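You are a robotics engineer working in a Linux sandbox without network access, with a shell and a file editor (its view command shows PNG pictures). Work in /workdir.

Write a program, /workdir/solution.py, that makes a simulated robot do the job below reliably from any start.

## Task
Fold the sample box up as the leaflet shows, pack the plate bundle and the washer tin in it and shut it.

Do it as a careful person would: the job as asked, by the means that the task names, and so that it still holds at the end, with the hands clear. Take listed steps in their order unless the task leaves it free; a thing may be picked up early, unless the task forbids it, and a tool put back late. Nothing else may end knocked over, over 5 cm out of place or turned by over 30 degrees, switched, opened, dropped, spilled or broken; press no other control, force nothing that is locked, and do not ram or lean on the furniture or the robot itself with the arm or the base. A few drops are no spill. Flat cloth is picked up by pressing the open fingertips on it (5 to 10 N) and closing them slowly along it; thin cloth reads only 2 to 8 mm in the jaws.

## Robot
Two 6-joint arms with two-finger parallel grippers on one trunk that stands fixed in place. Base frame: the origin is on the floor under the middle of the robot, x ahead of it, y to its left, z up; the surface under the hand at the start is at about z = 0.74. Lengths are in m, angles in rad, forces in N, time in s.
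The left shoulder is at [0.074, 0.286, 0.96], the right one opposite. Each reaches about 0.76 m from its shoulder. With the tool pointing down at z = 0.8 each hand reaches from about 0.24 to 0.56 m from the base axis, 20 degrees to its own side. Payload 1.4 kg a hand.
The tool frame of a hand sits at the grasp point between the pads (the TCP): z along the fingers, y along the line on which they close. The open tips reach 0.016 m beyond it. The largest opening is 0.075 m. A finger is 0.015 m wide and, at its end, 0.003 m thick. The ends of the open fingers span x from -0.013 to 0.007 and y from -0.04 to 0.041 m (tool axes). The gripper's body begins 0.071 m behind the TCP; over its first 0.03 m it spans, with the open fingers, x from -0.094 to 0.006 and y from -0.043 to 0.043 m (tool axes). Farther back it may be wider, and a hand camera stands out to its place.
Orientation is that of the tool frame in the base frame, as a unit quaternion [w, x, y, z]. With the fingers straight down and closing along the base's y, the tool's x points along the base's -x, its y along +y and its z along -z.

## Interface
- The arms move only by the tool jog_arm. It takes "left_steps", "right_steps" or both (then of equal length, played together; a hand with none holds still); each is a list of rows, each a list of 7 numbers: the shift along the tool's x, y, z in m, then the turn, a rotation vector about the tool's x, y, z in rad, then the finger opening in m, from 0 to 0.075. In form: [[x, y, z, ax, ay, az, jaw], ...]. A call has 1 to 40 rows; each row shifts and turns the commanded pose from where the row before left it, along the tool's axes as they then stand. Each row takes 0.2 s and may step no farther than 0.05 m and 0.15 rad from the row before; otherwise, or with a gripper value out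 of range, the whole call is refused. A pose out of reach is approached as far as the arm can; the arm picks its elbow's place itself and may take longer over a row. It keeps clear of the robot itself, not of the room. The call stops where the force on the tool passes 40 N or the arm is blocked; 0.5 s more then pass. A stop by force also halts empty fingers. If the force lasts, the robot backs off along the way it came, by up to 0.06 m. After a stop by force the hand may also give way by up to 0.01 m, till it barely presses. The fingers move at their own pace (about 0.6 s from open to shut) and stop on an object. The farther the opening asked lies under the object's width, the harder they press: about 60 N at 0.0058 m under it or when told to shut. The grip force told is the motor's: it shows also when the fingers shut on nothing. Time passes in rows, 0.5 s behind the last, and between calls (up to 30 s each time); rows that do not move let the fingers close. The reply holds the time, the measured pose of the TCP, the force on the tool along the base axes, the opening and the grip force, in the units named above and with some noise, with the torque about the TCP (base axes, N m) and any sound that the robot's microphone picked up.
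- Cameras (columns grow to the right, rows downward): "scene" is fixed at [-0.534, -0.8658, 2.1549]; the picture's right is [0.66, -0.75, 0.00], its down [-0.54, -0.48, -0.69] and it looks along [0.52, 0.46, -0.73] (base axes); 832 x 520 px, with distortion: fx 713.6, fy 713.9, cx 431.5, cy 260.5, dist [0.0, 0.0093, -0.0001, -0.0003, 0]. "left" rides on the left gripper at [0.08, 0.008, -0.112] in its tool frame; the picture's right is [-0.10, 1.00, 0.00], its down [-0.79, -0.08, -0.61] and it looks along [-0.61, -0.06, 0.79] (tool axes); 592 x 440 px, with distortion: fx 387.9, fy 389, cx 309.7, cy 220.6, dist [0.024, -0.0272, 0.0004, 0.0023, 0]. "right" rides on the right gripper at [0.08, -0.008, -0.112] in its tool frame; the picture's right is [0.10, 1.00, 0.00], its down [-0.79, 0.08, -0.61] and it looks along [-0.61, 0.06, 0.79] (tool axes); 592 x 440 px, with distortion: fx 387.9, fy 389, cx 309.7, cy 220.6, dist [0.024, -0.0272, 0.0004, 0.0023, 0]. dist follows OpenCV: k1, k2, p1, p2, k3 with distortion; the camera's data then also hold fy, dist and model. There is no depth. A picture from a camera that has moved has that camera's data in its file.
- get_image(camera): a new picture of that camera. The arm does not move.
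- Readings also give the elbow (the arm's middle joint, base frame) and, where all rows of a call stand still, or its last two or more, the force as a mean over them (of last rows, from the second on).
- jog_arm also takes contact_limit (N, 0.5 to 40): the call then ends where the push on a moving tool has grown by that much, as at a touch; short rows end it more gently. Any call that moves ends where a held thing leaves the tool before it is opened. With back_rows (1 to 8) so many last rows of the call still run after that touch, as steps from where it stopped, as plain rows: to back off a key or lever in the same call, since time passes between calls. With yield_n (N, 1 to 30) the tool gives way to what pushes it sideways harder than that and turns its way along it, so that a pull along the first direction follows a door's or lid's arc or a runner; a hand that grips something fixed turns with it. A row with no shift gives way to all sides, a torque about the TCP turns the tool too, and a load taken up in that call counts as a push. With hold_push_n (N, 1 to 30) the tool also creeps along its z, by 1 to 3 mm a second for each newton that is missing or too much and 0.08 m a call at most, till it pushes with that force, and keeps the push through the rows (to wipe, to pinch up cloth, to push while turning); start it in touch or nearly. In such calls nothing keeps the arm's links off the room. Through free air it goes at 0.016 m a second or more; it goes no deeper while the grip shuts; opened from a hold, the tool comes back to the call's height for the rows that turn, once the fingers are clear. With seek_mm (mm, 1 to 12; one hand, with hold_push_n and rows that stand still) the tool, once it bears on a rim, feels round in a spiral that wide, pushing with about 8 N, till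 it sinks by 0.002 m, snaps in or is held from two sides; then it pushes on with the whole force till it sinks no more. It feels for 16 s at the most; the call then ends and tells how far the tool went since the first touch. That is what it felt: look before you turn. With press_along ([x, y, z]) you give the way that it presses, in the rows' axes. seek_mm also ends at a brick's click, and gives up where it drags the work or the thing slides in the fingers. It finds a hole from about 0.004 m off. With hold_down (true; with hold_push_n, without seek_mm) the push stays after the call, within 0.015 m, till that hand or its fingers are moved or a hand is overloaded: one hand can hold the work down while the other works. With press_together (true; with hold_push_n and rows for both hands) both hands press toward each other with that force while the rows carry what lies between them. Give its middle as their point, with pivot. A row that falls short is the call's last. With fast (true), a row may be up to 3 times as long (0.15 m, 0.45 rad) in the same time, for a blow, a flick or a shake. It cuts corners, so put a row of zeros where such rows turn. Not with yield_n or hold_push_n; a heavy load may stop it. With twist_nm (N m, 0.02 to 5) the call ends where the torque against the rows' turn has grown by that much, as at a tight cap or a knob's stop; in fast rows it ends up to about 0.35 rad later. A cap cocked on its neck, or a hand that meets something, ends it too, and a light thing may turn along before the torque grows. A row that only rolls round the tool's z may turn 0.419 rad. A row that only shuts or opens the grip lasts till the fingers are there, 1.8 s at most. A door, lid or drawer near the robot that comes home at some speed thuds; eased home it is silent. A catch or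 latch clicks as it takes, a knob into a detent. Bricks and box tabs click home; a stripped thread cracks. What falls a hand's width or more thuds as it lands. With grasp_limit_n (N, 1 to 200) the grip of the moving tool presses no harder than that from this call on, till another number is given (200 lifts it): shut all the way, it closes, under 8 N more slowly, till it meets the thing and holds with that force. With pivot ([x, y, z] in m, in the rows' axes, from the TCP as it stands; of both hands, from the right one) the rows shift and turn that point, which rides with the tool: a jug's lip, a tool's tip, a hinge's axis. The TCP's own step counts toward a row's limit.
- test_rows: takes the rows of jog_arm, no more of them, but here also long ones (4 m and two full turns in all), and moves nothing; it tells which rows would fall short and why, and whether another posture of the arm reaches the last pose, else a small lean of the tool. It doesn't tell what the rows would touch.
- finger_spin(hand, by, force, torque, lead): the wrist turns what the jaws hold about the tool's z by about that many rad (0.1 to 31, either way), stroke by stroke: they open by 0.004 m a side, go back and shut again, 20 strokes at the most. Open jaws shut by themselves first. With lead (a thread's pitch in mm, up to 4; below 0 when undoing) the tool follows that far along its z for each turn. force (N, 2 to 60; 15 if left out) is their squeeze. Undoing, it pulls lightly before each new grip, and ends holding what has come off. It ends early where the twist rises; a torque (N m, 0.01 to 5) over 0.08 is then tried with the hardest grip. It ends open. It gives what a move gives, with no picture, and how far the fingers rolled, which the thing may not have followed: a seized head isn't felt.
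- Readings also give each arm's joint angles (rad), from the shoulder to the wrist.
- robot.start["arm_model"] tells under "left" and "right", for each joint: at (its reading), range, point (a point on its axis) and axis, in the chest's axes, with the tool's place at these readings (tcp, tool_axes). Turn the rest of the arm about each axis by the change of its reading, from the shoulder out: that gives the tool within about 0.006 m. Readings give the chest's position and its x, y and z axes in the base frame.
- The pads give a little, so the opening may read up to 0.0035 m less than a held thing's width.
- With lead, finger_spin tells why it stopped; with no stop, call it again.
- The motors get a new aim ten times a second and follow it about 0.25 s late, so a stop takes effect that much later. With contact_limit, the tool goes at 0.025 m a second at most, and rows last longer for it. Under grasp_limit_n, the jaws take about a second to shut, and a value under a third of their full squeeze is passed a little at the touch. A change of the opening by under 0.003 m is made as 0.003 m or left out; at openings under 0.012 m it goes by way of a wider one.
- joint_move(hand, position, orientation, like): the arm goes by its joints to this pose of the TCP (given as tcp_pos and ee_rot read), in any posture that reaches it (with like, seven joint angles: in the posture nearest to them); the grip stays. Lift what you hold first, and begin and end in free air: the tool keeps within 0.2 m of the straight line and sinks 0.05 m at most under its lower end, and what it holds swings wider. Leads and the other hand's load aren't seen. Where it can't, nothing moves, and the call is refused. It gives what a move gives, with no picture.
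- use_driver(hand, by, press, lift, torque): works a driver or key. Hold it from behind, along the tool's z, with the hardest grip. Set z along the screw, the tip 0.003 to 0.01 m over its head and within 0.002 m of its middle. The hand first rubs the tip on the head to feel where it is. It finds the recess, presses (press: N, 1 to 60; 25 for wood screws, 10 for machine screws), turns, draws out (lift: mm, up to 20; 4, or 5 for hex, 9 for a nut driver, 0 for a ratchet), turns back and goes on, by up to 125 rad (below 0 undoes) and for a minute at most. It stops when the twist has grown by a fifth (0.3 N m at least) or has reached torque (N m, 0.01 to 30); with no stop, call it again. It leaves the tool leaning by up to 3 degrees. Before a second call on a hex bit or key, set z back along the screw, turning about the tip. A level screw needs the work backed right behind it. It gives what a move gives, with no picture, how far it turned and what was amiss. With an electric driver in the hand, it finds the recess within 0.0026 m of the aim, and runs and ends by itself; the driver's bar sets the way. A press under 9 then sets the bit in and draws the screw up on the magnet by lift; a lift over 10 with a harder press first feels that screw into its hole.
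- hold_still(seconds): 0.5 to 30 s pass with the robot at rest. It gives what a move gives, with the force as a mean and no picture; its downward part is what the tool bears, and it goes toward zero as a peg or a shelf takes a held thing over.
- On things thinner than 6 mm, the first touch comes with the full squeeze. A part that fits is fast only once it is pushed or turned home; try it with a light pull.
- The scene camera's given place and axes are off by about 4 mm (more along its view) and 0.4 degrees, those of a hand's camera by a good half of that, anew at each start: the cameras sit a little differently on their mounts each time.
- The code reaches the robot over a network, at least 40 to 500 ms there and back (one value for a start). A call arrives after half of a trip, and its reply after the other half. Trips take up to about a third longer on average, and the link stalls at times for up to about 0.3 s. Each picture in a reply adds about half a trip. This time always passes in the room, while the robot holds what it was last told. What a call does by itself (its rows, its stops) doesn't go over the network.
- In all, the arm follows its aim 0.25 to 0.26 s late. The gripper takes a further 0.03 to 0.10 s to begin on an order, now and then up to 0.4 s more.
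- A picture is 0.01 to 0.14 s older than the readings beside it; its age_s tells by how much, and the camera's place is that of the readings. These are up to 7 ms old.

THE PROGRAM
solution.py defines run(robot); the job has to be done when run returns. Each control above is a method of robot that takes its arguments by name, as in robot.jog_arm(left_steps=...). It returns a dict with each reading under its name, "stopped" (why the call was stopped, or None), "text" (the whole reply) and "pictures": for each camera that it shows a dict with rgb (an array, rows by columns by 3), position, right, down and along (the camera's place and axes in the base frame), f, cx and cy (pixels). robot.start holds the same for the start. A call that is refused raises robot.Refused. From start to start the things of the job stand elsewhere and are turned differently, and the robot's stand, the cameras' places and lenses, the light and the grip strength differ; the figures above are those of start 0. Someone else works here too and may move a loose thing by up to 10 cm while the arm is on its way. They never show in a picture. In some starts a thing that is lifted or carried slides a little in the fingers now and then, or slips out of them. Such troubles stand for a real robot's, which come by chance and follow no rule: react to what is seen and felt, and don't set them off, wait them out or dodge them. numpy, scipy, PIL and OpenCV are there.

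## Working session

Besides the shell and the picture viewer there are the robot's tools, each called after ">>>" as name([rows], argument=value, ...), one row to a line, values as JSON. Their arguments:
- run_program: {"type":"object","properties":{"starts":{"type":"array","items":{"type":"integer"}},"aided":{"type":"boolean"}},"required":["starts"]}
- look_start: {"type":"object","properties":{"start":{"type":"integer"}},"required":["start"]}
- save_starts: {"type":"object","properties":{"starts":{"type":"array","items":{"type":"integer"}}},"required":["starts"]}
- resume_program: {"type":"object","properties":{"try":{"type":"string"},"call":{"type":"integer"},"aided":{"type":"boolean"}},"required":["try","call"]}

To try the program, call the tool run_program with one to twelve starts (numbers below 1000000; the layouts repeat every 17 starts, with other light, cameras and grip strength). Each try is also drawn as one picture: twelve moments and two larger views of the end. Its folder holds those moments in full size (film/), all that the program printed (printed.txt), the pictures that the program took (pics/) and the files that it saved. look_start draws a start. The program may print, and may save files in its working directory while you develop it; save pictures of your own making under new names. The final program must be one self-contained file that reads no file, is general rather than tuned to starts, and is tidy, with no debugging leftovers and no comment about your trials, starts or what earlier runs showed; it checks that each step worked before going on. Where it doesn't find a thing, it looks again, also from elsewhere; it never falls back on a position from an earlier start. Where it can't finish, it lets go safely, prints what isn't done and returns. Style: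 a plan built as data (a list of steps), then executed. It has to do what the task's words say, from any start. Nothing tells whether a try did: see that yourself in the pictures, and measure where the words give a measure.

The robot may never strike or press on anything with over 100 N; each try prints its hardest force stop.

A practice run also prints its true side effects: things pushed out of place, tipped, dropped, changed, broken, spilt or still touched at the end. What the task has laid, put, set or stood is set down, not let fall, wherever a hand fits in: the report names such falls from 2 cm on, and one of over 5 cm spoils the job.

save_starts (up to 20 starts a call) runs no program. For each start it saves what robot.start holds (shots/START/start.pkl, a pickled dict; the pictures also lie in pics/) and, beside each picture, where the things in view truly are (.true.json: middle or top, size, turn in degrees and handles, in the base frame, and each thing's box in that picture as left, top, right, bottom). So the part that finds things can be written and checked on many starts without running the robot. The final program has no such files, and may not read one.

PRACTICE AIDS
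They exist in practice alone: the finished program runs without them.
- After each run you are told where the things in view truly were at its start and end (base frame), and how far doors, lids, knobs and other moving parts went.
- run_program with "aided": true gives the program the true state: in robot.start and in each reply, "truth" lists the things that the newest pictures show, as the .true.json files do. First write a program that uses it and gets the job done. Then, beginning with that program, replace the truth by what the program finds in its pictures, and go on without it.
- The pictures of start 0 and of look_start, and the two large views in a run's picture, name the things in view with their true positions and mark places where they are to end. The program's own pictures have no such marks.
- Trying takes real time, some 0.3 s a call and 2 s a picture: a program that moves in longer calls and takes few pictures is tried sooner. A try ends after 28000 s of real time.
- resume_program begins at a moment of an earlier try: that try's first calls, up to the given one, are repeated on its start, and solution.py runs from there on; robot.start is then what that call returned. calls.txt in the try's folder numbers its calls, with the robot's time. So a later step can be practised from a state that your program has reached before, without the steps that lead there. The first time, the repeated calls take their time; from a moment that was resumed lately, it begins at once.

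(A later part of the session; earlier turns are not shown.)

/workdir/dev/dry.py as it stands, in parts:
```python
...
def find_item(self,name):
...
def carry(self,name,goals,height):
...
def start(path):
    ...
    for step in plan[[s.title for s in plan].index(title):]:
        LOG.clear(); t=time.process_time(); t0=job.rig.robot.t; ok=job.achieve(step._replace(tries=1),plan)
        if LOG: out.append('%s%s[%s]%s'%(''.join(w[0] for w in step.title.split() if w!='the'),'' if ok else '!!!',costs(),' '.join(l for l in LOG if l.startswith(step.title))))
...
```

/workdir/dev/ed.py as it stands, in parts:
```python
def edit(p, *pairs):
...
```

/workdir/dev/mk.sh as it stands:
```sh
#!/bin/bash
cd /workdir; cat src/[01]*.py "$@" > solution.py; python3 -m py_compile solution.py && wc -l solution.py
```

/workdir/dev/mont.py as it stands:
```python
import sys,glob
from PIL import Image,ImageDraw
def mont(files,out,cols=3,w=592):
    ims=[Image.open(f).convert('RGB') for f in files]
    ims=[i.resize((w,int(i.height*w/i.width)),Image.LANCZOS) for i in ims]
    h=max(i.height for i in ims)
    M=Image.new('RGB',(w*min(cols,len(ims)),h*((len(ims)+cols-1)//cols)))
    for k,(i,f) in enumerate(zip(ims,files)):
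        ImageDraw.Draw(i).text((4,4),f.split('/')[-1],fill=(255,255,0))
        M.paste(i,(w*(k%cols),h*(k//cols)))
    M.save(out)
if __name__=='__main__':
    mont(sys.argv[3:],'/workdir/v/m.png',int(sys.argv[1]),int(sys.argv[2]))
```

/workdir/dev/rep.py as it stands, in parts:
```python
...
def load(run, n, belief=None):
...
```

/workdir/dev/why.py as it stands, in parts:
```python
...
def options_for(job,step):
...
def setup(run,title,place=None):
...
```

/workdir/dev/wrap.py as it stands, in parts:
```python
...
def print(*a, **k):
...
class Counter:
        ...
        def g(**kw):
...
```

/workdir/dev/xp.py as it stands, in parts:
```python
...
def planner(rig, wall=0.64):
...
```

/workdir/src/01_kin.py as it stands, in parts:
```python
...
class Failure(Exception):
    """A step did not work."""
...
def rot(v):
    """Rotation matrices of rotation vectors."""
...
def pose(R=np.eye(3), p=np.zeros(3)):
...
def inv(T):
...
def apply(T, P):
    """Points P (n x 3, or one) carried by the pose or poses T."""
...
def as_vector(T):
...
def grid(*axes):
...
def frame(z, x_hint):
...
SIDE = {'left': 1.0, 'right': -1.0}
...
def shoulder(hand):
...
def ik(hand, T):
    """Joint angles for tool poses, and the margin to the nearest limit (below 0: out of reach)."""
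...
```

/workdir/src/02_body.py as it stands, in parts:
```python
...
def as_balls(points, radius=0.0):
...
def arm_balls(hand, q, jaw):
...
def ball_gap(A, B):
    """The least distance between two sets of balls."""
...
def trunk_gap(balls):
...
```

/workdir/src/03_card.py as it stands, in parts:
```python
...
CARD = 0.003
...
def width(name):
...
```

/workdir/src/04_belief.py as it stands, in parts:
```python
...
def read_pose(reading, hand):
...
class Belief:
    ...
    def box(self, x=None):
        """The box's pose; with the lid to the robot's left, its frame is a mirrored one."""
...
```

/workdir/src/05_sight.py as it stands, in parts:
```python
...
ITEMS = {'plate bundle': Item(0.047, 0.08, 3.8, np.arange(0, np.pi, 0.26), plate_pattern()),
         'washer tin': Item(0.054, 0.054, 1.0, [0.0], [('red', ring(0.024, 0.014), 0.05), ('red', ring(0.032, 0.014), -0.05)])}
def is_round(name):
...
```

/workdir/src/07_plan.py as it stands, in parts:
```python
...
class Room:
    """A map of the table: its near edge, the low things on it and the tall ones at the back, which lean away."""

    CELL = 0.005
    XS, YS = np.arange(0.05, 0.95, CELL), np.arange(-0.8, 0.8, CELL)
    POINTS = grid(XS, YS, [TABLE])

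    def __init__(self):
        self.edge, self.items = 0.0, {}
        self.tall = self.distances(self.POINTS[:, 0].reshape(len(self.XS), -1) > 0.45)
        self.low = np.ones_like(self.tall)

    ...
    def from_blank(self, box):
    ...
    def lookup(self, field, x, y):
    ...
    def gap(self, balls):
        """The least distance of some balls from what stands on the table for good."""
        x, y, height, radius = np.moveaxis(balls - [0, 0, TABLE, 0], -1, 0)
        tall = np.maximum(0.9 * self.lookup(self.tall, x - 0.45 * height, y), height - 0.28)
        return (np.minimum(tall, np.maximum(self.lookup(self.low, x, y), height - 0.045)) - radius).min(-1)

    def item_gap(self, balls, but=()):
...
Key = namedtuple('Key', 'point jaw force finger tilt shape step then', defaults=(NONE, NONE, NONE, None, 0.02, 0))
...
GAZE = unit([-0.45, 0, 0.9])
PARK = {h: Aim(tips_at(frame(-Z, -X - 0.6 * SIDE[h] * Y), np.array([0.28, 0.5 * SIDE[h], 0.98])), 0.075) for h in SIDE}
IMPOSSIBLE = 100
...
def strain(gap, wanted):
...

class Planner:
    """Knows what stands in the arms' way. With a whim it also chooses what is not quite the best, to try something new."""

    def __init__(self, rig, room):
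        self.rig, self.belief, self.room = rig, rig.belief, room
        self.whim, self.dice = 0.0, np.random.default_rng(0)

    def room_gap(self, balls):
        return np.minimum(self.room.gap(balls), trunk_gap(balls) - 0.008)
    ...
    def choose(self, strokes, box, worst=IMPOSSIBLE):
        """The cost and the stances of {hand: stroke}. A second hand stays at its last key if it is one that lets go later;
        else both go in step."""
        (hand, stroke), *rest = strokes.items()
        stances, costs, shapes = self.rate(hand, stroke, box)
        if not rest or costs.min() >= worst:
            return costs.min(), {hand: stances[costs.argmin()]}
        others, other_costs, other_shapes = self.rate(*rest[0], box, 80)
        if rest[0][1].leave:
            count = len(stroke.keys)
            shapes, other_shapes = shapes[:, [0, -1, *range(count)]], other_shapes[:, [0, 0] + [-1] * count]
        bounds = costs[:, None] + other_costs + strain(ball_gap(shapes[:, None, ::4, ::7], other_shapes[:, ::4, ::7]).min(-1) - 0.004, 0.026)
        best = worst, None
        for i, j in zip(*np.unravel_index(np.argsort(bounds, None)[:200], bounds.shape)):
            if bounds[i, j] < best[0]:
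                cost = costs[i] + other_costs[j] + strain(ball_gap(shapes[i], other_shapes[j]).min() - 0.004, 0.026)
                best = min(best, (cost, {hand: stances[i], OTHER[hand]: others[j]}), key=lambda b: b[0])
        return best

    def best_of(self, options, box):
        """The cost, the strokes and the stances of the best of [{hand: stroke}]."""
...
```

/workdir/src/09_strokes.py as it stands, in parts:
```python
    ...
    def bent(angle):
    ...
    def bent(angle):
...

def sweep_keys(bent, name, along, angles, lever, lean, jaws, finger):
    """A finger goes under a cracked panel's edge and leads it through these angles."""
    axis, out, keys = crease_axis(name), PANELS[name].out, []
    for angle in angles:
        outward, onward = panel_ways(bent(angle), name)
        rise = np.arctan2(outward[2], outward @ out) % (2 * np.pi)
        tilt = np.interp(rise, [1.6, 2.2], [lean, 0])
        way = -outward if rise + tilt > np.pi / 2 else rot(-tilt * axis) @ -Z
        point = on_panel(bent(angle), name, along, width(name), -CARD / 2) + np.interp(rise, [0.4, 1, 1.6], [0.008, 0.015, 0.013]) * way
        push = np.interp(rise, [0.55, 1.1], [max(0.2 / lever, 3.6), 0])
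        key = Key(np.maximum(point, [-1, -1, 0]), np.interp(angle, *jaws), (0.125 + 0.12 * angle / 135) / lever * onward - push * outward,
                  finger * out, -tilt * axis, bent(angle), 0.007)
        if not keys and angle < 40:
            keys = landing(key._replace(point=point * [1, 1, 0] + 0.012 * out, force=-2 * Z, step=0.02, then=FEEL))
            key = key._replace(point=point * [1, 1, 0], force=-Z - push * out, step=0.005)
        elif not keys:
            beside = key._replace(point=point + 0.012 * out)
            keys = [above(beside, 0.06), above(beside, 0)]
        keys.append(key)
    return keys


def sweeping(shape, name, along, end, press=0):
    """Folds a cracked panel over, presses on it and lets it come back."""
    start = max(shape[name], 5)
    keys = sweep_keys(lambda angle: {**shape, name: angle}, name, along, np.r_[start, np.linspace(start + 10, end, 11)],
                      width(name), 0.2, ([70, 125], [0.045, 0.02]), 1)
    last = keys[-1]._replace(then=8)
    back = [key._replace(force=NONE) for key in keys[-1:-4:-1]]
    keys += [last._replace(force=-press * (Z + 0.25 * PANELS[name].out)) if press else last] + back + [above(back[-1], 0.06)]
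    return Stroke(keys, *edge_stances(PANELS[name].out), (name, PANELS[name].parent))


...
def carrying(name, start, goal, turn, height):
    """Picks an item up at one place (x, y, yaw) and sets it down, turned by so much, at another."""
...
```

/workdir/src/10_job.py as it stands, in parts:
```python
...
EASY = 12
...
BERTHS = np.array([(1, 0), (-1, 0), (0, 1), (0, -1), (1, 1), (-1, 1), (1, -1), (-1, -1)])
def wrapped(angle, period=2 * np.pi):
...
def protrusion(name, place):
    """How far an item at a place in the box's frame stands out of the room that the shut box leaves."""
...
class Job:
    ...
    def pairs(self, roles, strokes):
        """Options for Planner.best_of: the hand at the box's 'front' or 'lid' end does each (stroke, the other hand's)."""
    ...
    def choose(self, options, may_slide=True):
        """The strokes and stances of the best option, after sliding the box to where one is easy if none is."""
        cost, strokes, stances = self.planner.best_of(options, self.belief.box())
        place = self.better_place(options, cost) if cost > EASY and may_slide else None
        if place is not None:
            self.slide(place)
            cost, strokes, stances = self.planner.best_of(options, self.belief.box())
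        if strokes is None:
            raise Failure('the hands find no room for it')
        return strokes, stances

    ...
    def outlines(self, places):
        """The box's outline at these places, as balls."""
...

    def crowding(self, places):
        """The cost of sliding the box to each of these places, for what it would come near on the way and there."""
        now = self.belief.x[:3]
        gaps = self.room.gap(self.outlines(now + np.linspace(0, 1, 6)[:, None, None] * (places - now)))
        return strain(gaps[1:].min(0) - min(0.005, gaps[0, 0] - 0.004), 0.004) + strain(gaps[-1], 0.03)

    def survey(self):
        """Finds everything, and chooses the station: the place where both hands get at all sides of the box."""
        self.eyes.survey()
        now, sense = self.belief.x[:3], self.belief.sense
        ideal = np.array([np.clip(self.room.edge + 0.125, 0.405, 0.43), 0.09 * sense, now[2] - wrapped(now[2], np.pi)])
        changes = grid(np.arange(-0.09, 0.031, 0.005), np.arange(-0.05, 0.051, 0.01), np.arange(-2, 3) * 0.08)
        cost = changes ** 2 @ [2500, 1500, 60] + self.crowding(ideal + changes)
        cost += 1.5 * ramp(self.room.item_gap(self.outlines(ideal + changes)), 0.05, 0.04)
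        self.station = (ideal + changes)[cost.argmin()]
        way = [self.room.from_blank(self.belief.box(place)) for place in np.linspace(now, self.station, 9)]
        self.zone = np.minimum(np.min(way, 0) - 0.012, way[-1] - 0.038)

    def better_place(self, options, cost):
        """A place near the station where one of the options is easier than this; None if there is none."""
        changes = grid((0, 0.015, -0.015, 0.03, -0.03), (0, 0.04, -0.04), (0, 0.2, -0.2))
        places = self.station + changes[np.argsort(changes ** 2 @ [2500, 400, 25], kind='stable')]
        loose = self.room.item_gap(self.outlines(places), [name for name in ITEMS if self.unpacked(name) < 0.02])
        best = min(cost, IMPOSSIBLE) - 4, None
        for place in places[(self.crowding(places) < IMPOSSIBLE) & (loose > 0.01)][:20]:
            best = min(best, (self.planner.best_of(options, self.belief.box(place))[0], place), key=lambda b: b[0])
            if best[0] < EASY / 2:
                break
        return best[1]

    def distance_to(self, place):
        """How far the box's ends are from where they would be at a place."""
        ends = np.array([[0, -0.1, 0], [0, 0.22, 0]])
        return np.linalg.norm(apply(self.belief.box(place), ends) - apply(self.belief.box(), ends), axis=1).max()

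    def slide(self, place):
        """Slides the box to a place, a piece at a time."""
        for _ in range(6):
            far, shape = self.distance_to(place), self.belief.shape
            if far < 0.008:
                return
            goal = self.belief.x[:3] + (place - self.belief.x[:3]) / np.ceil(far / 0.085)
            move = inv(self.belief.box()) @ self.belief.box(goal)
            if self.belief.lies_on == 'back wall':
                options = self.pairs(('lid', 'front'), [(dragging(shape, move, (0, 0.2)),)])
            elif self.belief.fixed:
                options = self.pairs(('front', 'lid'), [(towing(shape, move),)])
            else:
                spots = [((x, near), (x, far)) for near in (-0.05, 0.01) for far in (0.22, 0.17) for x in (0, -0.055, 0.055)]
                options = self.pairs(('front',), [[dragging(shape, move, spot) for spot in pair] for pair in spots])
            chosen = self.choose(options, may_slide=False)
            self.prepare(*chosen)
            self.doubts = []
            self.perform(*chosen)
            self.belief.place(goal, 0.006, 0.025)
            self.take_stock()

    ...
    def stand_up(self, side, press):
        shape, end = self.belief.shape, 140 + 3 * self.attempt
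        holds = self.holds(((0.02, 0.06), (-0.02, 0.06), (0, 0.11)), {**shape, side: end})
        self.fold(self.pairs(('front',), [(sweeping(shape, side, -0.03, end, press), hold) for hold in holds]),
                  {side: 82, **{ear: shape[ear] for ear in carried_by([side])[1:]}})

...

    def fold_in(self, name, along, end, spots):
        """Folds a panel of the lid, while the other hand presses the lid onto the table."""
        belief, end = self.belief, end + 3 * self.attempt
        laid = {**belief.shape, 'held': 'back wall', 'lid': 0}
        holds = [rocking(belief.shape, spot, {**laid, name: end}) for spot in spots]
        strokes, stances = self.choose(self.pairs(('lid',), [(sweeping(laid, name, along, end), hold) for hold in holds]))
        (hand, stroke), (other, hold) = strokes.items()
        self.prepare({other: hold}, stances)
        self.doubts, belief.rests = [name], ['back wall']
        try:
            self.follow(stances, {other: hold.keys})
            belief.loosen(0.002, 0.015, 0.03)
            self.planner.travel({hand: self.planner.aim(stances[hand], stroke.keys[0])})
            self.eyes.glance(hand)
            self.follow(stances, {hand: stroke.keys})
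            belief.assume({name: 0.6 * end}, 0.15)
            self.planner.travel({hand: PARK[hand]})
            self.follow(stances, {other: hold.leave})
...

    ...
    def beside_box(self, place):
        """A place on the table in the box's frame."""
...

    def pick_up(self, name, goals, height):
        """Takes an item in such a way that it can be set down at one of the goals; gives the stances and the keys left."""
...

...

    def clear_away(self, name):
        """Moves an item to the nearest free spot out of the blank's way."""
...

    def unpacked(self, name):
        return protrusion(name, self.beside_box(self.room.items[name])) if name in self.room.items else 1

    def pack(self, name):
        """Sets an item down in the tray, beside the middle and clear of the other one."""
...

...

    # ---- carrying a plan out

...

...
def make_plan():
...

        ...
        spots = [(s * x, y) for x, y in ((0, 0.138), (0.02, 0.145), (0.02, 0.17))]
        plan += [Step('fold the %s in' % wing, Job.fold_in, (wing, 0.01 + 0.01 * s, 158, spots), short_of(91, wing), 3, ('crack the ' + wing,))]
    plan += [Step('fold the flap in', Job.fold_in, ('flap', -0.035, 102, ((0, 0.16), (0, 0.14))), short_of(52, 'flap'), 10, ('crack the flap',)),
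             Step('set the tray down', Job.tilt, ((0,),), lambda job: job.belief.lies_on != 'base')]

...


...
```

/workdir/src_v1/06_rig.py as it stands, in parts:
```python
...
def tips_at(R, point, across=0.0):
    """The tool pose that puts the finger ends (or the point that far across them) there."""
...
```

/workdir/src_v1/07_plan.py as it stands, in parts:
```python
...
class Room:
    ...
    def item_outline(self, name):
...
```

>>> resume_program(try="083_start9", call=317)

```text
start 9: the program ran to its end; ended at 978 s after 2 calls; force stops 1, the hardest at 42 N; side effects: none; picture: runs/084_start9/film.png
truly, at the start (base frame, m): sample box middle [0.492, 0.219, 0.741], turned 170.0 degrees; plate bundle middle [0.5, -0.188, 0.748], turned -80.0 degrees; sample box inside top [0.492, 0.217, 0.743], turned 170.0 degrees; washer tin middle [0.625, -0.223, 0.748], turned -94.0 degrees; sample box right front ear middle [0.398, 0.344, 0.741], turned to -0.0 degrees (shut 90.0, open 0.0); folded work shirt middle [0.54, 0.646, 0.769], turned -89.0 degrees; folded work shirt middle [0.557, 0.651, 0.749], turned -91.0 degrees; sample box inner wall middle [0.521, 0.387, 0.741], turned to 0.0 degrees (shut 90.0, open 0.0); sample box wall top middle [0.516, 0.357, 0.741], turned to -0.0 degrees (shut 90.0, open 0.0); sample box front wall middle [0.511, 0.327, 0.741], turned to -0.0 degrees (shut 90.0, open 0.0); sample box right side middle [0.38, 0.238, 0.741], turned to -0.0 degrees (shut 90.0, open 0.0); sample box left front ear middle [0.623, 0.306, 0.741], turned to -0.0 degrees (shut 90.0, open 0.0)
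truly, at the end (base frame, m): sample box middle [0.435, 0.091, 0.783], turned -169.0 degrees; plate bundle middle [0.556, -0.329, 0.748], turned -80.0 degrees; sample box inside top [0.435, 0.088, 0.783], turned -169.0 degrees; washer tin middle [0.625, -0.223, 0.748], turned -94.0 degrees; sample box back wall middle [0.454, -0.006, 0.742], turned to 30.5 degrees (shut 90.0, open 0.0); sample box left back ear middle [0.507, 0.02, 0.766], turned to 86.9 degrees (shut 90.0, open 0.0); sample box lid middle [0.474, -0.108, 0.742], turned to -0.4 degrees (shut 90.0, open 0.0); sample box right back ear middle [0.395, -0.001, 0.767], turned to 88.4 degrees (shut 90.0, open 0.0); sample box left lid wing middle [0.55, -0.096, 0.762], turned to 102.8 degrees (shut 90.0, open 0.0); sample box right lid wing middle [0.39, -0.128, 0.762], turned to 77.7 degrees (shut 90.0, open 0.0); sample box left side middle [0.522, 0.093, 0.806], turned to 90.7 degrees (shut 90.0, open 0.0); sample box right side middle [0.353, 0.06, 0.806], turned to 89.9 degrees (shut 90.0, open 0.0); sample box lid flap middle [0.493, -0.205, 0.745], turned to 7.9 degrees (shut 90.0, open 0.0); sample box inner wall middle [0.425, 0.14, 0.844], turned to 89.8 degrees (shut 90.0, open 0.0); sample box wall top middle [0.427, 0.13, 0.87], turned to 89.4 degrees (shut 90.0, open 0.0); sample box front wall middle [0.424, 0.146, 0.848], turned to 89.5 degrees (shut 90.0, open 0.0)
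truly, parts that move: sample box right front ear turns from 90 (shut) to 0 (open) degrees: -0 at the start, -13.2 to 156.4 on the way, 89.6 at the end; sample box inner wall turns from 90 (shut) to 0 (open) degrees: 0 at the start, 0 to 108.4 on the way, 89.8 at the end; sample box wall top turns from 90 (shut) to 0 (open) degrees: -0 at the start, -0 to 96.9 on the way, 89.4 at the end; sample box front wall turns from 90 (shut) to 0 (open) degrees: -0 at the start, -0.1 to 90.5 on the way, 89.5 at the end; sample box right side turns from 90 (shut) to 0 (open) degrees: -0 at the start, -0.6 to 141.1 on the way, 89.9 at the end; sample box left front ear turns from 90 (shut) to 0 (open) degrees: -0 at the start, -16.3 to 155.1 on the way, 89.6 at the end; sample box right back ear turns from 90 (shut) to 0 (open) degrees: 0 at the start, -13.2 to 158.3 on the way, 88.4 at the end; sample box right lid wing turns from 90 (shut) to 0 (open) degrees: 0 at the start, -0.1 to 140.8 on the way, 77.7 at the end
```

```bash
cd /workdir && cat runs/084_start9/log.txt | cut -c1-420; ls runs/084_start9/pics | tail -4; python3 dev/mont.py 2 760 $(ls runs/084_start9/pics/*scene.png | tail -1) $(ls runs/084_start9/pics/*right.png | tail -1)
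```

```text
time: 976.7
left_tcp_pos: [0.4782, -0.0395, 0.7662]
left_ee_rot: [0.186, 0.513, 0.831, -0.108]
left_contact_force: [-0.5, 0.4, -0.4]
left_torque: [-0.02, -0.04, 0.0]
left_grip_width: 0.035
left_finger_force: 0.0
left_joint angles: [0.661, 1.033, 0.0, 1.15, 0.557, 1.398, -0.41]
left_elbow: [0.2551, 0.1489, 1.0951]
right_tcp_pos: [0.3115, -0.4655, 0.9712]
right_ee_rot: [-0.008, 0.354, 0.906, -0.233]
right_contact_force: [1.1, 1.1, -0.1]
right_torque: [-0.08, 0.07, 0.06]
right_grip_width: 0.045
right_finger_force: 0.0
right_joint angles: [-0.379, 0.258, 0.0, 1.614, 1.285, 2.04, 0.37]
right_elbow: [0.1412, -0.332, 1.2149]
right joints allow a turn about the tool's z of: [1.745, -2.618]
chest position: [0.0001, 0.0, 0.96]
chest axes: [[1.0, 0.0004, 0.0], [-0.0004, 1.0, -0.0001], [0.0, 0.0001, 1.0]]
stops so far: 1, the hardest at 42 N
stopped in row 8 (right hand): the force on the tool passed its limit at 42 N (the readings are from after the stop); the commanded pose is now the measured one
371_scene.json
371_scene.png
372_right.json
372_right.png
```

View /workdir/v/m.png

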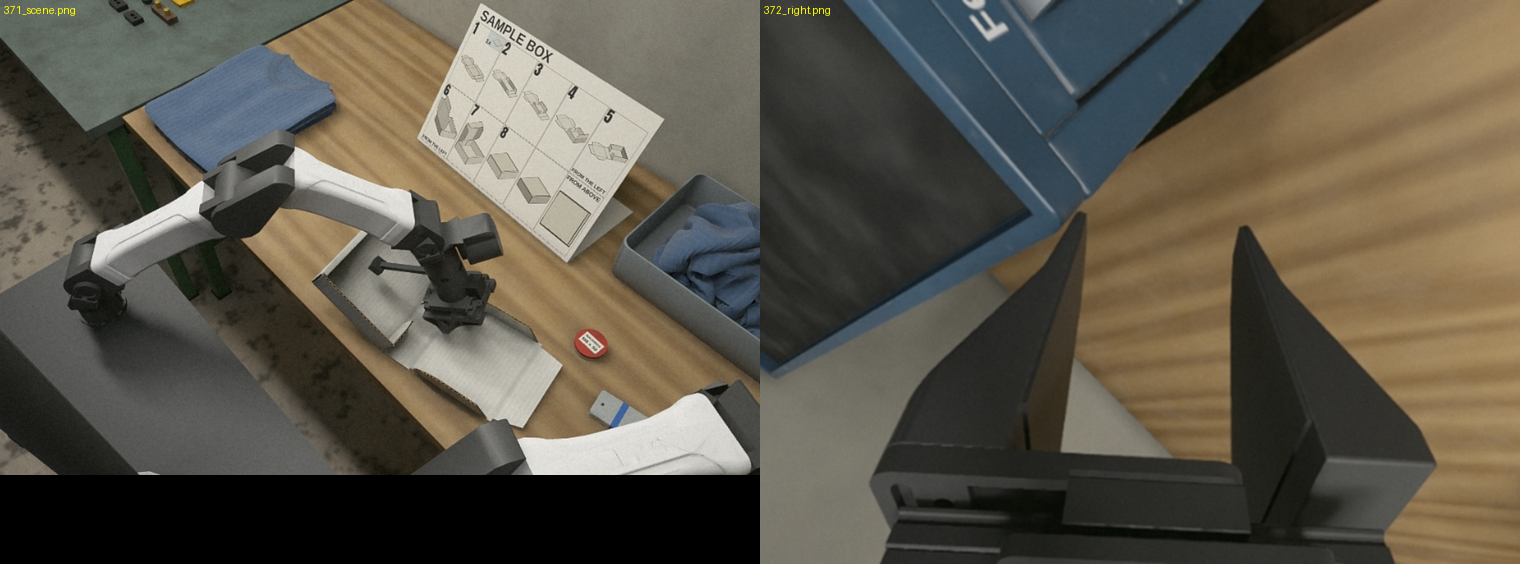

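```bash
cd /workdir && python3 - <<'E'
import json,glob,numpy as np,pickle
c=json.load(open('runs/084_start9/pics/372_right.json')); 
p=np.array(c['position']);u,v=(1058-760)/760*592,215/760*592
d=np.array(c['along'])+np.array(c['right'])*(u-c['cx'])/c['f']+np.array(c['down'])*(v-c['cy'])/c['f']
print(p,[ (p+d*(z-p[2])/d[2]).round(3).tolist() for z in (0.95,0.97,0.99)])
for s in sorted(glob.glob('shots/*'),key=lambda s:int(s.split('/')[1])):
    if int(s.split('/')[1])>16: continue
    T={}
    for f in glob.glob(s+'/pics/*.true.json'):
        t=json.load(open(f)); t=t['things'] if isinstance(t,dict) else t
        T.update({x['name']:x for x in t})
    st=pickle.load(open(s+'/start.pkl','rb'))
    print(s,st['right_tcp_pos'],st['left_tcp_pos'],[(n,x['centre'],x.get('size')) for n,x in T.items() if 'top tool' in n or 'defenders' in n], sorted(n for n in T if 'sample' not in n and 'tool cab' not in n and n not in('plate bundle','washer tin','folded work shirt','folding leaflet','ear defenders')))
E
```

```text
[ 0.2675 -0.3733  1.0626] [[0.291, -0.51, 0.95], [0.287, -0.486, 0.97], [0.283, -0.462, 0.99]]
shots/0 [0.2895, -0.5641, 0.9539] [0.2678, 0.055, 0.953] [] []
shots/1 [0.3169, -0.5397, 0.9533] [0.3196, 0.0962, 0.9529] [] []
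shots/2 [0.2769, -0.4366, 0.9939] [0.3329, 0.2147, 0.9519] [] []
shots/3 [0.2231, -0.6093, 0.9551] [0.3069, 0.3781, 0.9501] [('top tool cabinet drawer', [-0.15, -0.767, 0.872], None)] []
shots/4 [0.2464, -0.4842, 0.9981] [0.2749, 0.44, 0.9908] [('ear defenders', [0.1, -0.8, 1.001], [0.126, 0.191, 0.082]), ('top tool cabinet drawer', [-0.1, -0.667, 0.872], None)] ['safety goggles']
shots/5 [0.262, -0.4686, 1.0214] [0.3588, 0.169, 0.9539] [('ear defenders', [0.1, -0.8, 1.001], [0.126, 0.191, 0.082])] []
shots/6 [0.3122, -0.2466, 1.0132] [0.2945, 0.4082, 0.9505] [] []
shots/7 [0.29, -0.1656, 0.9828] [0.305, 0.1339, 1.0026] [] []
shots/8 [0.2289, -0.5027, 0.9813] [0.2691, 0.0444, 0.9532] [] []
shots/9 [0.3478, -0.5016, 0.9532] [0.3044, 0.5477, 0.9543] [] []
shots/10 [0.2875, -0.5696, 0.9536] [0.2854, 0.4276, 0.9882] [('ear defenders', [0.1, -0.85, 1.001], [0.126, 0.191, 0.082]), ('top tool cabinet drawer', [-0.1, -0.717, 0.872], None)] ['safety goggles']
shots/11 [0.2341, -0.4969, 0.9791] [0.2827, 0.4279, 0.9886] [('top tool cabinet drawer', [-0.1, -0.717, 0.872], None)] []
shots/12 [0.2635, -0.5855, 0.9538] [0.2966, 0.4077, 0.9881] [('ear defenders', [0.1, -0.9, 1.001], [0.126, 0.191, 0.082]), ('top tool cabinet drawer', [-0.1, -0.767, 0.872], None)] ['safety goggles']
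shots/13 [0.3447, -0.5048, 0.9531] [0.3315, 0.2141, 0.9748] [] []
shots/14 [0.3617, -0.1596, 0.9523] [0.3287, 0.524, 0.9526] [] []
shots/15 [0.3177, -0.234, 0.9534] [0.3257, 0.083, 0.9532] [] []
shots/16 [0.268, -0.0576, 1.0035] [0.3424, 0.1989, 0.9524] [] []
```

```bash
cd /workdir && cat > dev/x.py <<'E'
def run(robot):
    rng = np.random.default_rng(1); out = []
    T0 = {h: read_pose(robot.start, h) for h in SIDE}
    def some(): return frame(-Z, rot(rng.uniform(-np.pi, np.pi) * Z) @ X) @ rot(rng.uniform(-0.6, 0.6) * Y)
    for n in range(3000):
        p = np.array([rng.uniform(0.32, 0.45), rng.uniform(-0.08, 0.08), 0.8]); L = tips_at(some(), p); ql, ml = ik('left', L)
        R = some(); off = np.array([rng.uniform(-0.12, 0.12), -0.28, rng.uniform(0, 0.06)])
        Ts = np.array([tips_at(R, p + off + k * 0.007 * Y) for k in range(39)]); q, m = ik('right', Ts)
        if min(ml, m[0]) < 0.1: continue
        k = int(np.argmax(np.r_[m, -1] < 0.05)); Ts = Ts[:k]; B = arm_balls('right', q[:k], 0.03); A = arm_balls('left', ql, 0.035); g = ball_gap(B, A)
        if g[0] < 0.05 or g.min() > 0.0 or min(trunk_gap(B).min(), trunk_gap(A)) < 0.03: continue
        rows = [as_vector(inv(a) @ b).tolist() + [0.03] for a, b in zip([T0['right'], *Ts], Ts)]
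        left = [as_vector(inv(T0['left']) @ L).tolist() + [0.035]] + [[0] * 6 + [0.035]] * (len(rows) - 1)
        try: r = robot.test_rows(right_steps=rows, left_steps=left)
        except robot.Refused as e: print('refused', e); continue
        out.append((L, Ts, r['text']))
        if len(out) >= 120: break
    pickle.dump(out, open('probe.pkl', 'wb')); print(len(out)); print(out[0][2][:900])
E
dev/mk.sh dev/wrap.py dev/x.py
```

```text
2348 solution.py
```

>>> run_program(starts=[12], aided=true)

```text
start 12: the program ran to its end; ended at 14 s after 120 calls; force stops 0; side effects: none; picture: runs/085_start12/film.png
truly, at the start (base frame, m): sample box middle [0.48, 0.096, 0.741], turned 176.0 degrees; plate bundle middle [0.396, -0.318, 0.748], turned -71.0 degrees; sample box inside top [0.48, 0.095, 0.743], turned 176.0 degrees; washer tin middle [0.573, -0.367, 0.748], turned -72.0 degrees; folded work shirt middle [0.49, 0.496, 0.769], turned -89.0 degrees; folded work shirt middle [0.507, 0.501, 0.749], turned -91.0 degrees; sample box right front ear middle [0.373, 0.211, 0.741], turned to -0.0 degrees (shut 90.0, open 0.0); ear defenders middle [0.1, -0.9, 1.001], turned 170.0 degrees; sample box inner wall middle [0.491, 0.267, 0.741], turned to -0.0 degrees (shut 90.0, open 0.0); sample box wall top middle [0.489, 0.236, 0.741], turned to -0.0 degrees (shut 90.0, open 0.0); sample box front wall middle [0.487, 0.205, 0.741], turned to -0.0 degrees (shut 90.0, open 0.0); sample box right side middle [0.366, 0.103, 0.741], turned to -0.0 degrees (shut 90.0, open 0.0); safety goggles middle [-0.1, -0.8, 0.997], turned -170.0 degrees; top tool cabinet drawer middle [-0.1, -0.767, 0.872], slid to 0.0 (shut 0.0, open 0.375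); sample box left front ear middle [0.6, 0.197, 0.741], turned to -0.0 degrees (shut 90.0, open 0.0)
truly, at the end (base frame, m): sample box middle [0.48, 0.096, 0.741], turned 176.0 degrees; plate bundle middle [0.396, -0.318, 0.748], turned -71.0 degrees; sample box inside top [0.48, 0.095, 0.743], turned 176.0 degrees; washer tin middle [0.573, -0.367, 0.748], turned -72.0 degrees; folded work shirt middle [0.49, 0.496, 0.769], turned -89.0 degrees; folded work shirt middle [0.507, 0.501, 0.749], turned -91.0 degrees; sample box right front ear middle [0.373, 0.211, 0.741], turned to -0.0 degrees (shut 90.0, open 0.0); ear defenders middle [0.1, -0.9, 1.001], turned 170.0 degrees; sample box inner wall middle [0.491, 0.267, 0.741], turned to -0.0 degrees (shut 90.0, open 0.0); sample box wall top middle [0.489, 0.236, 0.741], turned to -0.0 degrees (shut 90.0, open 0.0); sample box front wall middle [0.487, 0.205, 0.741], turned to -0.0 degrees (shut 90.0, open 0.0); sample box right side middle [0.366, 0.103, 0.741], turned to -0.0 degrees (shut 90.0, open 0.0); safety goggles middle [-0.1, -0.8, 0.997], turned -170.0 degrees; top tool cabinet drawer middle [-0.1, -0.767, 0.872], slid to 0.0 (shut 0.0, open 0.375); sample box left front ear middle [0.6, 0.197, 0.741], turned to -0.0 degrees (shut 90.0, open 0.0)
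truly, parts that move: sample box right front ear turns from 90 (shut) to 0 (open) degrees: -0 at the start, -0 to -0 on the way, -0 at the end; sample box inner wall turns from 90 (shut) to 0 (open) degrees: -0 at the start, -0 to -0 on the way, -0 at the end; sample box wall top turns from 90 (shut) to 0 (open) degrees: -0 at the start, -0 to -0 on the way, -0 at the end; sample box front wall turns from 90 (shut) to 0 (open) degrees: -0 at the start, -0 to -0 on the way, -0 at the end; sample box right side turns from 90 (shut) to 0 (open) degrees: -0 at the start, -0 to -0 on the way, -0 at the end; top tool cabinet drawer slides from 0 (shut) to 375 (open) mm: 0 at the start, 0 to 0 on the way, 0 at the end; sample box left front ear turns from 90 (shut) to 0 (open) degrees: -0 at the start, -0 to -0 on the way, -0 at the end
```

```bash
cd /workdir && cut -c1-400 runs/085_start12/log.txt; cat > dev/pb2.py <<'E'
import os; os.environ['OFFLINE']='1'
import sys,pickle,re,numpy as np; sys.path.insert(0,'/workdir'); import solution as S
np.set_printoptions(precision=0,suppress=True)
D=pickle.load(open('/workdir/runs/085_start12/probe.pkl','rb')); res=[]; free=[]
nf=len(S.FINGER); names=['finger']*2*nf+['palm']*4+['cam']*6+['body']*12+['wrist']*3+['fore']*9+['upper']*5
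for L,Ts,t in D:
    ks=[int(x) for x in re.findall(r"row (\d+): the arm would meet the other",t)]
    B=S.arm_balls('right',S.ik('right',Ts)[0],0.03); A=S.arm_balls('left',S.ik('left',L)[0],0.035)
    if not ks: free.append(int(S.ball_gap(B,A).min()*1000)); continue
    k=min(ks)-1
    if k==0: continue
    d=np.linalg.norm(B[k][:,None,:3]-A[:,:3],axis=-1)-B[k][:,None,3]-A[:,3]; i,j=np.unravel_index(d.argmin(),d.shape)
    res.append((int(d.min()*1000),names[i],int(i),names[j],int(j)))
res.sort(reverse=True); print(res[:30]); print([r[0] for r in res],free)
E
python3 dev/pb2.py
```

```text
120
right hand would fall short: row 19, 20, 21, 22, 23, 24, 25, 26, 27, 28, 29, 30, 31, 32, 33, 34, 35, 36, 37, 38, 39 (row 19: the arm would meet the other arm; short by 0.005 m and 0.0 rad; another posture of the arm reaches the last pose)
[(3, 'cam', 51, 'wrist', 66), (2, 'cam', 51, 'wrist', 66), (2, 'body', 52, 'wrist', 66), (0, 'wrist', 66, 'palm', 42), (0, 'wrist', 64, 'wrist', 66), (0, 'fore', 75, 'wrist', 66), (-1, 'wrist', 66, 'wrist', 64), (-1, 'body', 63, 'body', 52), (-2, 'wrist', 66, 'palm', 42), (-3, 'body', 60, 'wrist', 66), (-4, 'fore', 75, 'wrist', 66), (-4, 'body', 60, 'wrist', 66), (-5, 'wrist', 66, 'wrist', 66), (-5, 'wrist', 66, 'palm', 42), (-5, 'wrist', 64, 'wrist', 66), (-5, 'cam', 51, 'wrist', 66), (-5, 'cam', 51, 'wrist', 66), (-6, 'body', 55, 'cam', 51), (-7, 'wrist', 66, 'wrist', 66), (-7, 'wrist', 66, 'wrist', 64), (-7, 'wrist', 66, 'fore', 75), (-7, 'body', 63, 'wrist', 65), (-8, 'wrist', 66, 'wrist', 64), (-8, 'finger', 19, 'wrist', 65), (-8, 'cam', 48, 'wrist', 66), (-9, 'wrist', 66, 'wrist', 66), (-9, 'wrist', 66, 'wrist', 66), (-9, 'wrist', 66, 'wrist', 64), (-9, 'body', 63, 'cam', 51), (-10, 'wrist', 66, 'wrist', 66)]
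[3, 2, 2, 0, 0, 0, -1, -1, -2, -3, -4, -4, -5, -5, -5, -5, -5, -6, -7, -7, -7, -7, -8, -8, -8, -9, -9, -9, -9, -10, -10, -10, -10, -11, -11, -11, -11, -11, -11, -11, -12, -12, -12, -12, -12, -12, -13, -13, -13, -13, -13, -13, -13, -14, -14, -14, -14, -14, -15, -15, -15, -15, -15, -15, -15, -15, -15, -16, -16, -16, -16, -17, -17, -17, -17, -17, -17, -17, -17, -17, -17, -17, -18, -18, -19, -19, -19, -19, -20, -20, -20, -20, -20, -20, -20, -21, -21, -21, -21, -22, -22, -22, -22, -22, -23, -23, -23, -26, -44] [-19, -20, -25, 0, -14, -1, -2, -18, -17, -25, -29]
```

```bash
cd /workdir && python3 - <<'E'
import sys; sys.path.insert(0,'dev')
from ed import edit
edit('09_strokes.py',
 ("def sweep_keys(bent, name, along, angles, lever, lean, jaws, finger):\n    \"\"\"A finger goes under a cracked panel's edge and leads it through these angles.\"\"\"",
  "def sweep_keys(bent, name, along, angles, lever, lean, jaws, finger, depth=0.013):\n    \"\"\"A finger goes under a cracked panel's edge and leads it through these angles, reaching so deep past the edge.\"\"\""),
 ("[0.008, 0.015, 0.013]) * way", "[0.008, depth + 0.002, depth]) * way"),
 ("        key = Key(np.maximum(point, [-1, -1, 0]), np.interp(angle, *jaws), (0.125 + 0.12 * angle / 135) / lever * onward - push * outward,\n                  finger * out, -tilt * axis, bent(angle), 0.007)",
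  "        torque = (0.125 + 0.12 * angle / 135) * np.interp(angle / angles[0], [1, 1.7], [0.3, 1])\n        key = Key(np.maximum(point, [-1, -1, 0]), np.interp(angle, *jaws), torque / lever * onward - push * outward, finger * out, -tilt * axis, bent(angle), 0.007)"),
 ("def sweeping(shape, name, along, end, press=0):", "def sweeping(shape, name, along, end, press, depth):"),
 ("width(name), 0.2, ([70, 125], [0.045, 0.02]), 1)", "width(name), 0.2, ([70, 125], [0.045, 0.02]), 1, depth)"))
edit('10_job.py',
 ("sweeping(shape, side, -0.03, end, press)", "sweeping(shape, side, -0.03, end, press, 0.013)"),
 ("def fold_in(self, name, along, end, spots):", "def fold_in(self, name, along, end, press, depth, spots):"),
 ("sweeping(laid, name, along, end)", "sweeping(laid, name, along, end, press, depth)"),
 ("(wing, 0.01 + 0.01 * s, 158, spots)", "(wing, 0.01 + 0.01 * s, 155, 11, 0.02, spots)"),
 ("('flap', -0.035, 102, ((0", "('flap', -0.035, 102, 0, 0.013, ((0"))
edit('07_plan.py',
 ('"""A map of the table: its near edge, the low things on it and the tall ones at the back, which lean away."""',
  '"""A map of the table: its near edge, the low things on it and the tall ones at the back, which lean away.\n    The room beside the robot isn\'t seen; it counts as taken up to the shoulders\' height."""'),
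 ("self.edge, self.items = 0.0, {}", "self.edge, self.items = 0.33, {}"),
 ("what stands on the table for good.", "what stands on the table for good, and from the room beside the robot."),
 ("        return (np.minimum(tall, np.maximum(self.lookup(self.low, x, y), height - 0.045)) - radius).min(-1)",
  "        low = np.maximum(self.lookup(self.low, x, y), height - 0.045)\n        beside = np.max([x - self.edge, 0.49 - np.abs(y), height - 0.225], 0)\n        return (np.min([tall, low, beside], 0) - radius).min(-1)"),
 ("np.array([0.28, 0.5 * SIDE[h], 0.98])", "np.array([0.31, 0.48 * SIDE[h], 1.01])"),
 ("class Planner:", "def crossing(shapes, other_shapes):\n    \"\"\"The cost of two arms passing through these shapes in step.\"\"\"\n    gap = min(ball_gap(shapes, other_shapes).min(), ball_gap(shapes[1:] + shapes[:-1], other_shapes[1:] + other_shapes[:-1]).min() / 2) - 0.004\n    return strain(gap, 0.026) + 2 * strain(gap, 0.009)\n\n\nclass Planner:"),
 ("strain(ball_gap(shapes[i], other_shapes[j]).min() - 0.004, 0.026)", "crossing(shapes[i], other_shapes[j])"))
E
dev/mk.sh dev/wrap.py dev/full.py; cat > dev/st.py <<'E'
from why import *
import time
titles=[s.title for s in S.make_plan() if s.title.split()[0] in ('crack','stand','turn','roll','fold','shut')]
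if os.environ.get('T'): titles=[t for t in titles if any(k in t for k in os.environ['T'].split(','))]
for p in eval(sys.argv[2]):
    place=np.array(p)/[1000,1000,57.3]; out=[]
    for t in titles:
        job,st=setup(sys.argv[1],t,place); c=job.planner.best_of(options_for(job,st),job.belief.box())[0]
        out.append('%s %.0f%s'%(''.join(w[0] for w in t.split() if w!='the'),c,'' if job.room.gap(job.outlines(place))>0.004 else '*'))
    print(p,' '.join(out),flush=True)
E
cd dev; python3 -c "
from fake import *
print([S.ik(h,S.PARK[h].pose)[1] for h in S.SIDE])"; (python3 st.py 080_start15 "[(350,-130,10),(375,-160,15),(360,-170,8)]" &  python3 st.py 080_start15 "[(390,-170,23),(375,-130,23),(385,-200,15)]"; wait)
```

```text
2340 solution.py
[np.float64(-0.025446276153341607), np.float64(-0.025446276153341607)]
(390, -170, 23) cfs 3* sfsu 100* cns 0 snsu 0 tfbei 2 tnbei 4 tffei 3 tnfei 0 cfw 100 rfwo 100 cfw 100 cnw 100 cf 1 fbwu 6 ffwi 0 fnwi 100 ffi 0 sl 100
(350, -130, 10) cfs 6* sfsu 1* cns 0 snsu 100 tfbei 2 tnbei 5 tffei 1 tnfei 2 cfw 6 rfwo 2 cfw 4 cnw 100 cf 1 fbwu 0 ffwi 1 fnwi 100 ffi 0 sl 100
(375, -130, 23) cfs 4* sfsu 100* cns 0 snsu 0 tfbei 1 tnbei 5 tffei 2 tnfei 0 cfw 100 rfwo 100 cfw 100 cnw 100 cf 1 fbwu 6 ffwi 0 fnwi 100 ffi 1 sl 100
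(375, -160, 15) cfs 3* sfsu 100* cns 0 snsu 1 tfbei 3 tnbei 4 tffei 1 tnfei 1 cfw 100 rfwo 100 cfw 100 cnw 11 cf 1 fbwu 0 ffwi 1 fnwi 100 ffi 0 sl 100
(385, -200, 15) cfs 5* sfsu 100* cns 1 snsu 0 tfbei 5 tnbei 4 tffei 1 tnfei 0 cfw 100 rfwo 100 cfw 100 cnw 2 cf 1 fbwu 1 ffwi 3 fnwi 100 ffi 0 sl 100
(360, -170, 8) cfs 5* sfsu 1* cns 0 snsu 100 tfbei 4 tnbei 4 tffei 1 tnfei 1 cfw 100 rfwo 2 cfw 5 cnw 4 cf 1 fbwu 0 ffwi 3 fnwi 100 ffi 0 sl 100
```

```bash
cd /workdir && python3 - <<'E'
import sys; sys.path.insert(0,'dev')
from ed import edit
edit('07_plan.py', ("frame(-Z, -X - 0.6 * SIDE[h] * Y), np.array([0.31, 0.48 * SIDE[h], 1.01])", "frame(0.2 * X - Z, -X - 0.6 * SIDE[h] * Y), np.array([0.34, 0.48 * SIDE[h], 1.0])"))
edit('10_job.py',
 (("    def crowding(self, places):", "    def survey(self):"),
  '''    def crowding(self, places):
        return strain(self.room.gap(self.outlines(places)), 0.03)

'''),
 (("    def better_place(self, options, cost):", "            move = inv(self.belief.box()) @ self.belief.box(goal)"),
  '''    def better_place(self, options, cost):
        """A place about the station where one of the options is easier than this; None if there is none."""
        changes = grid(np.arange(-2, 5) * 0.015, np.arange(-2, 3) * 0.04, np.arange(-2, 3) * 0.15)
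        places = self.station + changes[np.argsort(changes ** 2 @ [2500, 400, 25])]
        loose = self.room.item_gap(self.outlines(places), [name for name in ITEMS if self.unpacked(name) < 0.02])
        places = places[(self.crowding(places) < 2.5) & (loose > 0.01)]
        best = min(cost, IMPOSSIBLE) - 4, None
        for place in [*places[:16], *self.planner.dice.permutation(places[16:])[:40]]:
            best = min(best, (self.planner.best_of(options, self.belief.box(place))[0], place), key=lambda b: b[0])
            if best[0] < EASY / 2:
                break
        return best[1]

    def distance_to(self, place):
        """How far the box's ends are from where they would be at a place."""
        ends = np.array([[0, -0.1, 0], [0, 0.22, 0]])
        return np.linalg.norm(apply(self.belief.box(place), ends) - apply(self.belief.box(), ends), axis=1).max()

    def next_place(self, place):
        """The end of the next piece of the way to a place; it keeps nearer to the robot if something is in the way."""
        now = self.belief.x[:3]
        goals = now + (place - now) / np.ceil(self.distance_to(place) / 0.085) - np.arange(5)[:, None] * 0.008 * X
        gaps = self.room.gap(self.outlines(now + np.linspace(0, 1, 6)[:, None, None] * (goals - now)))
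        return goals[(gaps[1:].min(0) > min(0.003, gaps[0, 0] - 0.002)).argmax()]

    def slide(self, place):
        """Slides the box to a place, a piece at a time."""
        for _ in range(6):
            if self.distance_to(place) < 0.008:
                return
            goal, shape = self.next_place(place), self.belief.shape
'''),
 ("grid(np.arange(-0.09, 0.031, 0.005), np.arange(-0.05, 0.051, 0.01), np.arange(-2, 3) * 0.08)", "grid(np.arange(-0.09, 0.031, 0.005), np.arange(-0.05, 0.051, 0.01), np.arange(-2, 3) * 0.08)"),
 (("    def pick_up(self, name, goals, height):", "        if strokes is None:\n            raise Failure('no hand gets"),
  '''    def best_carry(self, name, start, goals, height):
        strokes = [(carrying(name, start, goal, turn, height),) for goal in goals
                   for turn in sorted((0, 0.8, -0.8, 1.6, -1.6) if is_round(name) else wrapped(goal[2] - start[2] + np.array([0, np.pi])), key=abs)]
        return self.planner.best_of(self.pairs(('lid', 'front'), strokes), self.belief.box())

    def pick_up(self, name, goals, height):
        """Takes an item in such a way that it can be set down at one of the goals; gives the stances and the keys left."""
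        self.eyes.find_item(name)
        start = self.beside_box(self.room.items[name])
        _, strokes, stances = self.best_carry(name, start, goals, height)
'''),
 (("    def clear_away(self, name):", "    def unpacked(self, name):"),
  '''    def free_spots(self, name, turns):
        """Some places near an item, out of the blank's way, where it could lie turned by so much."""
        room, (x, y) = self.room, Room.POINTS[:, :2].T
        size, now = np.hypot(ITEMS[name].length, ITEMS[name].across) / 2, room.items[name]
        reach = np.min([np.linalg.norm((Room.POINTS - shoulder(hand))[:, :2], axis=1) for hand in SIDE], 0)
        free = (np.minimum(self.zone, room.from_blank(self.belief.box())).ravel() > size + 0.012) & (np.abs(reach - 0.38) < 0.14)
        balls = as_balls(Room.POINTS, size)[:, None]
        free &= (x > room.edge + size + 0.02) & (room.gap(balls) > 0.025) & (room.item_gap(balls, (name,)) > 0.03)
        order = np.argsort(np.hypot(x - now[0], y - now[1]) + 1.5 * np.maximum(0.37 - x, 0))
        return [self.beside_box(np.r_[spot, now[2] + turn]) for spot in Room.POINTS[order[free[order]], :2][:320:40] for turn in turns]

    def clear_away(self, name):
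        if name in self.room.items:
            self.carry(name, self.free_spots(name, (0, 0.8, -0.8)), 0.0)
        else:
            self.eyes.find_item(name)

'''),
 (("    def pack(self, name):", "    # ---- carrying a plan out"),
  '''    def berths(self, name):
        """The places for an item in the tray, beside the middle and clear of the other one."""
        def clear(berth):
            outline = item_outline(name, self.belief.box() @ pose(rot(berth[2] * Z), berth * [1, 1, 0]))
            return protrusion(name, berth) < -0.003 and self.room.item_gap(as_balls(outline), (name,)) > 0.005

        return list(filter(clear, np.c_[0.033 * BERTHS + [0, 0.005], np.arctan2(*BERTHS.T[::-1]) + (0 if is_round(name) else np.pi / 2)]))

    def pack(self, name):
        """Sets an item down in the tray; if no hand can do that in one grip, lays it ready for that."""
        def effort(start, goals, height):
            return self.best_carry(name, start, goals, height)[0]

        self.doubts, berths = [], self.berths(name)
        start = self.beside_box(self.room.items[name]) if name in self.room.items else None
        if start is None or effort(start, berths, CARD) < EASY:
            return self.carry(name, berths, CARD)
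        spots = [spot for spot in self.free_spots(name, (0, 0.8, -0.8, 1.6)) if effort(start, [spot], 0.0) < EASY]
        if not spots:
            return self.carry(name, berths, CARD)
        self.carry(name, [min(spots, key=lambda spot: effort(spot, berths, CARD))], 0.0)

'''))
E
dev/mk.sh dev/wrap.py dev/full.py; cat dev/ed.py | head -20; cd dev; python3 -c "
from fake import *
print([S.ik(h,S.PARK[h].pose)[1] for h in S.SIDE])"; (P=1 timeout 500 python3 dry.py 080_start15 > /tmp/dry15.txt 2>&1 & ); ls ../runs/083_start16/state*.pkl | grep -n 0345; ls ../runs/083_start6/state*.pkl | grep -n 0329
```

```text
2362 solution.py
def edit(p, *pairs):
    p='/workdir/src/'+p; s=open(p).read()
    for a,b in pairs:
        if isinstance(a,tuple): i=s.index(a[0]); j=s.index(a[1],i) if a[1] else len(s); s=s[:i]+b+s[j:]
        else:
            assert a in s,(p,a); s=s.replace(a,b)
    open(p,'w').write(s)
[np.float64(0.1877152513511029), np.float64(0.1877152513511029)]
27:../runs/083_start16/state0345.pkl
24:../runs/083_start6/state0329.pkl
```

```bash
cd /workdir/dev && sed -i 's/job.achieve(step._replace(tries=1),plan)/job.achieve(step._replace(tries=2 if "pack" in step.title else 1),plan)/' dry.py && P=1 STATE=26 timeout 280 python3 dry.py 083_start16 | cut -c1-200 | head -4; P=1 STATE=23 timeout 280 python3 dry.py 083_start6 | cut -c1-200 | head -4; cut -c1-160 /tmp/dry15.txt
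```

```text
ppb[100.0/None 0.0/0 ..68.. 0.2/3 0.5/1] [402.1 100.1 180.4] cpu 7
pwt[0.1/0 0.1/0] [402.1 100.1 180.4] cpu 1
sl[0.3/0] [402.1 100.1 180.4] cpu 1
083_start16 [405.  90. 180.] ppb[100.0/None 0.0/0 ..68.. 0.2/3 0.5/1] pwt[0.1/0 0.1/0] sl[0.3/0] sim 135 calls 384 cpu 9
ppb[100.0/None 0.0/0 ..68.. 0.4/1 0.4/1] [398.8  56.5 181. ] cpu 8
pwt[0.1/0 0.1/0] [398.8  56.5 181. ] cpu 1
sl[0.1/0] [398.8  56.5 181. ] cpu 1
083_start6 [405.  90. 180.] ppb[100.0/None 0.0/0 ..68.. 0.4/1 0.4/1] pwt[0.1/0 0.1/0] sl[0.1/0] sim 151 calls 370 cpu 10
mpba[0.0/48] [327.7  76.   -2.6] cpu 2
mwta[0.0/120] [327.7  76.   -2.6] cpu 4
sbir[0.0/0 0.0/0] [320. -90.  -0.] cpu 1
```

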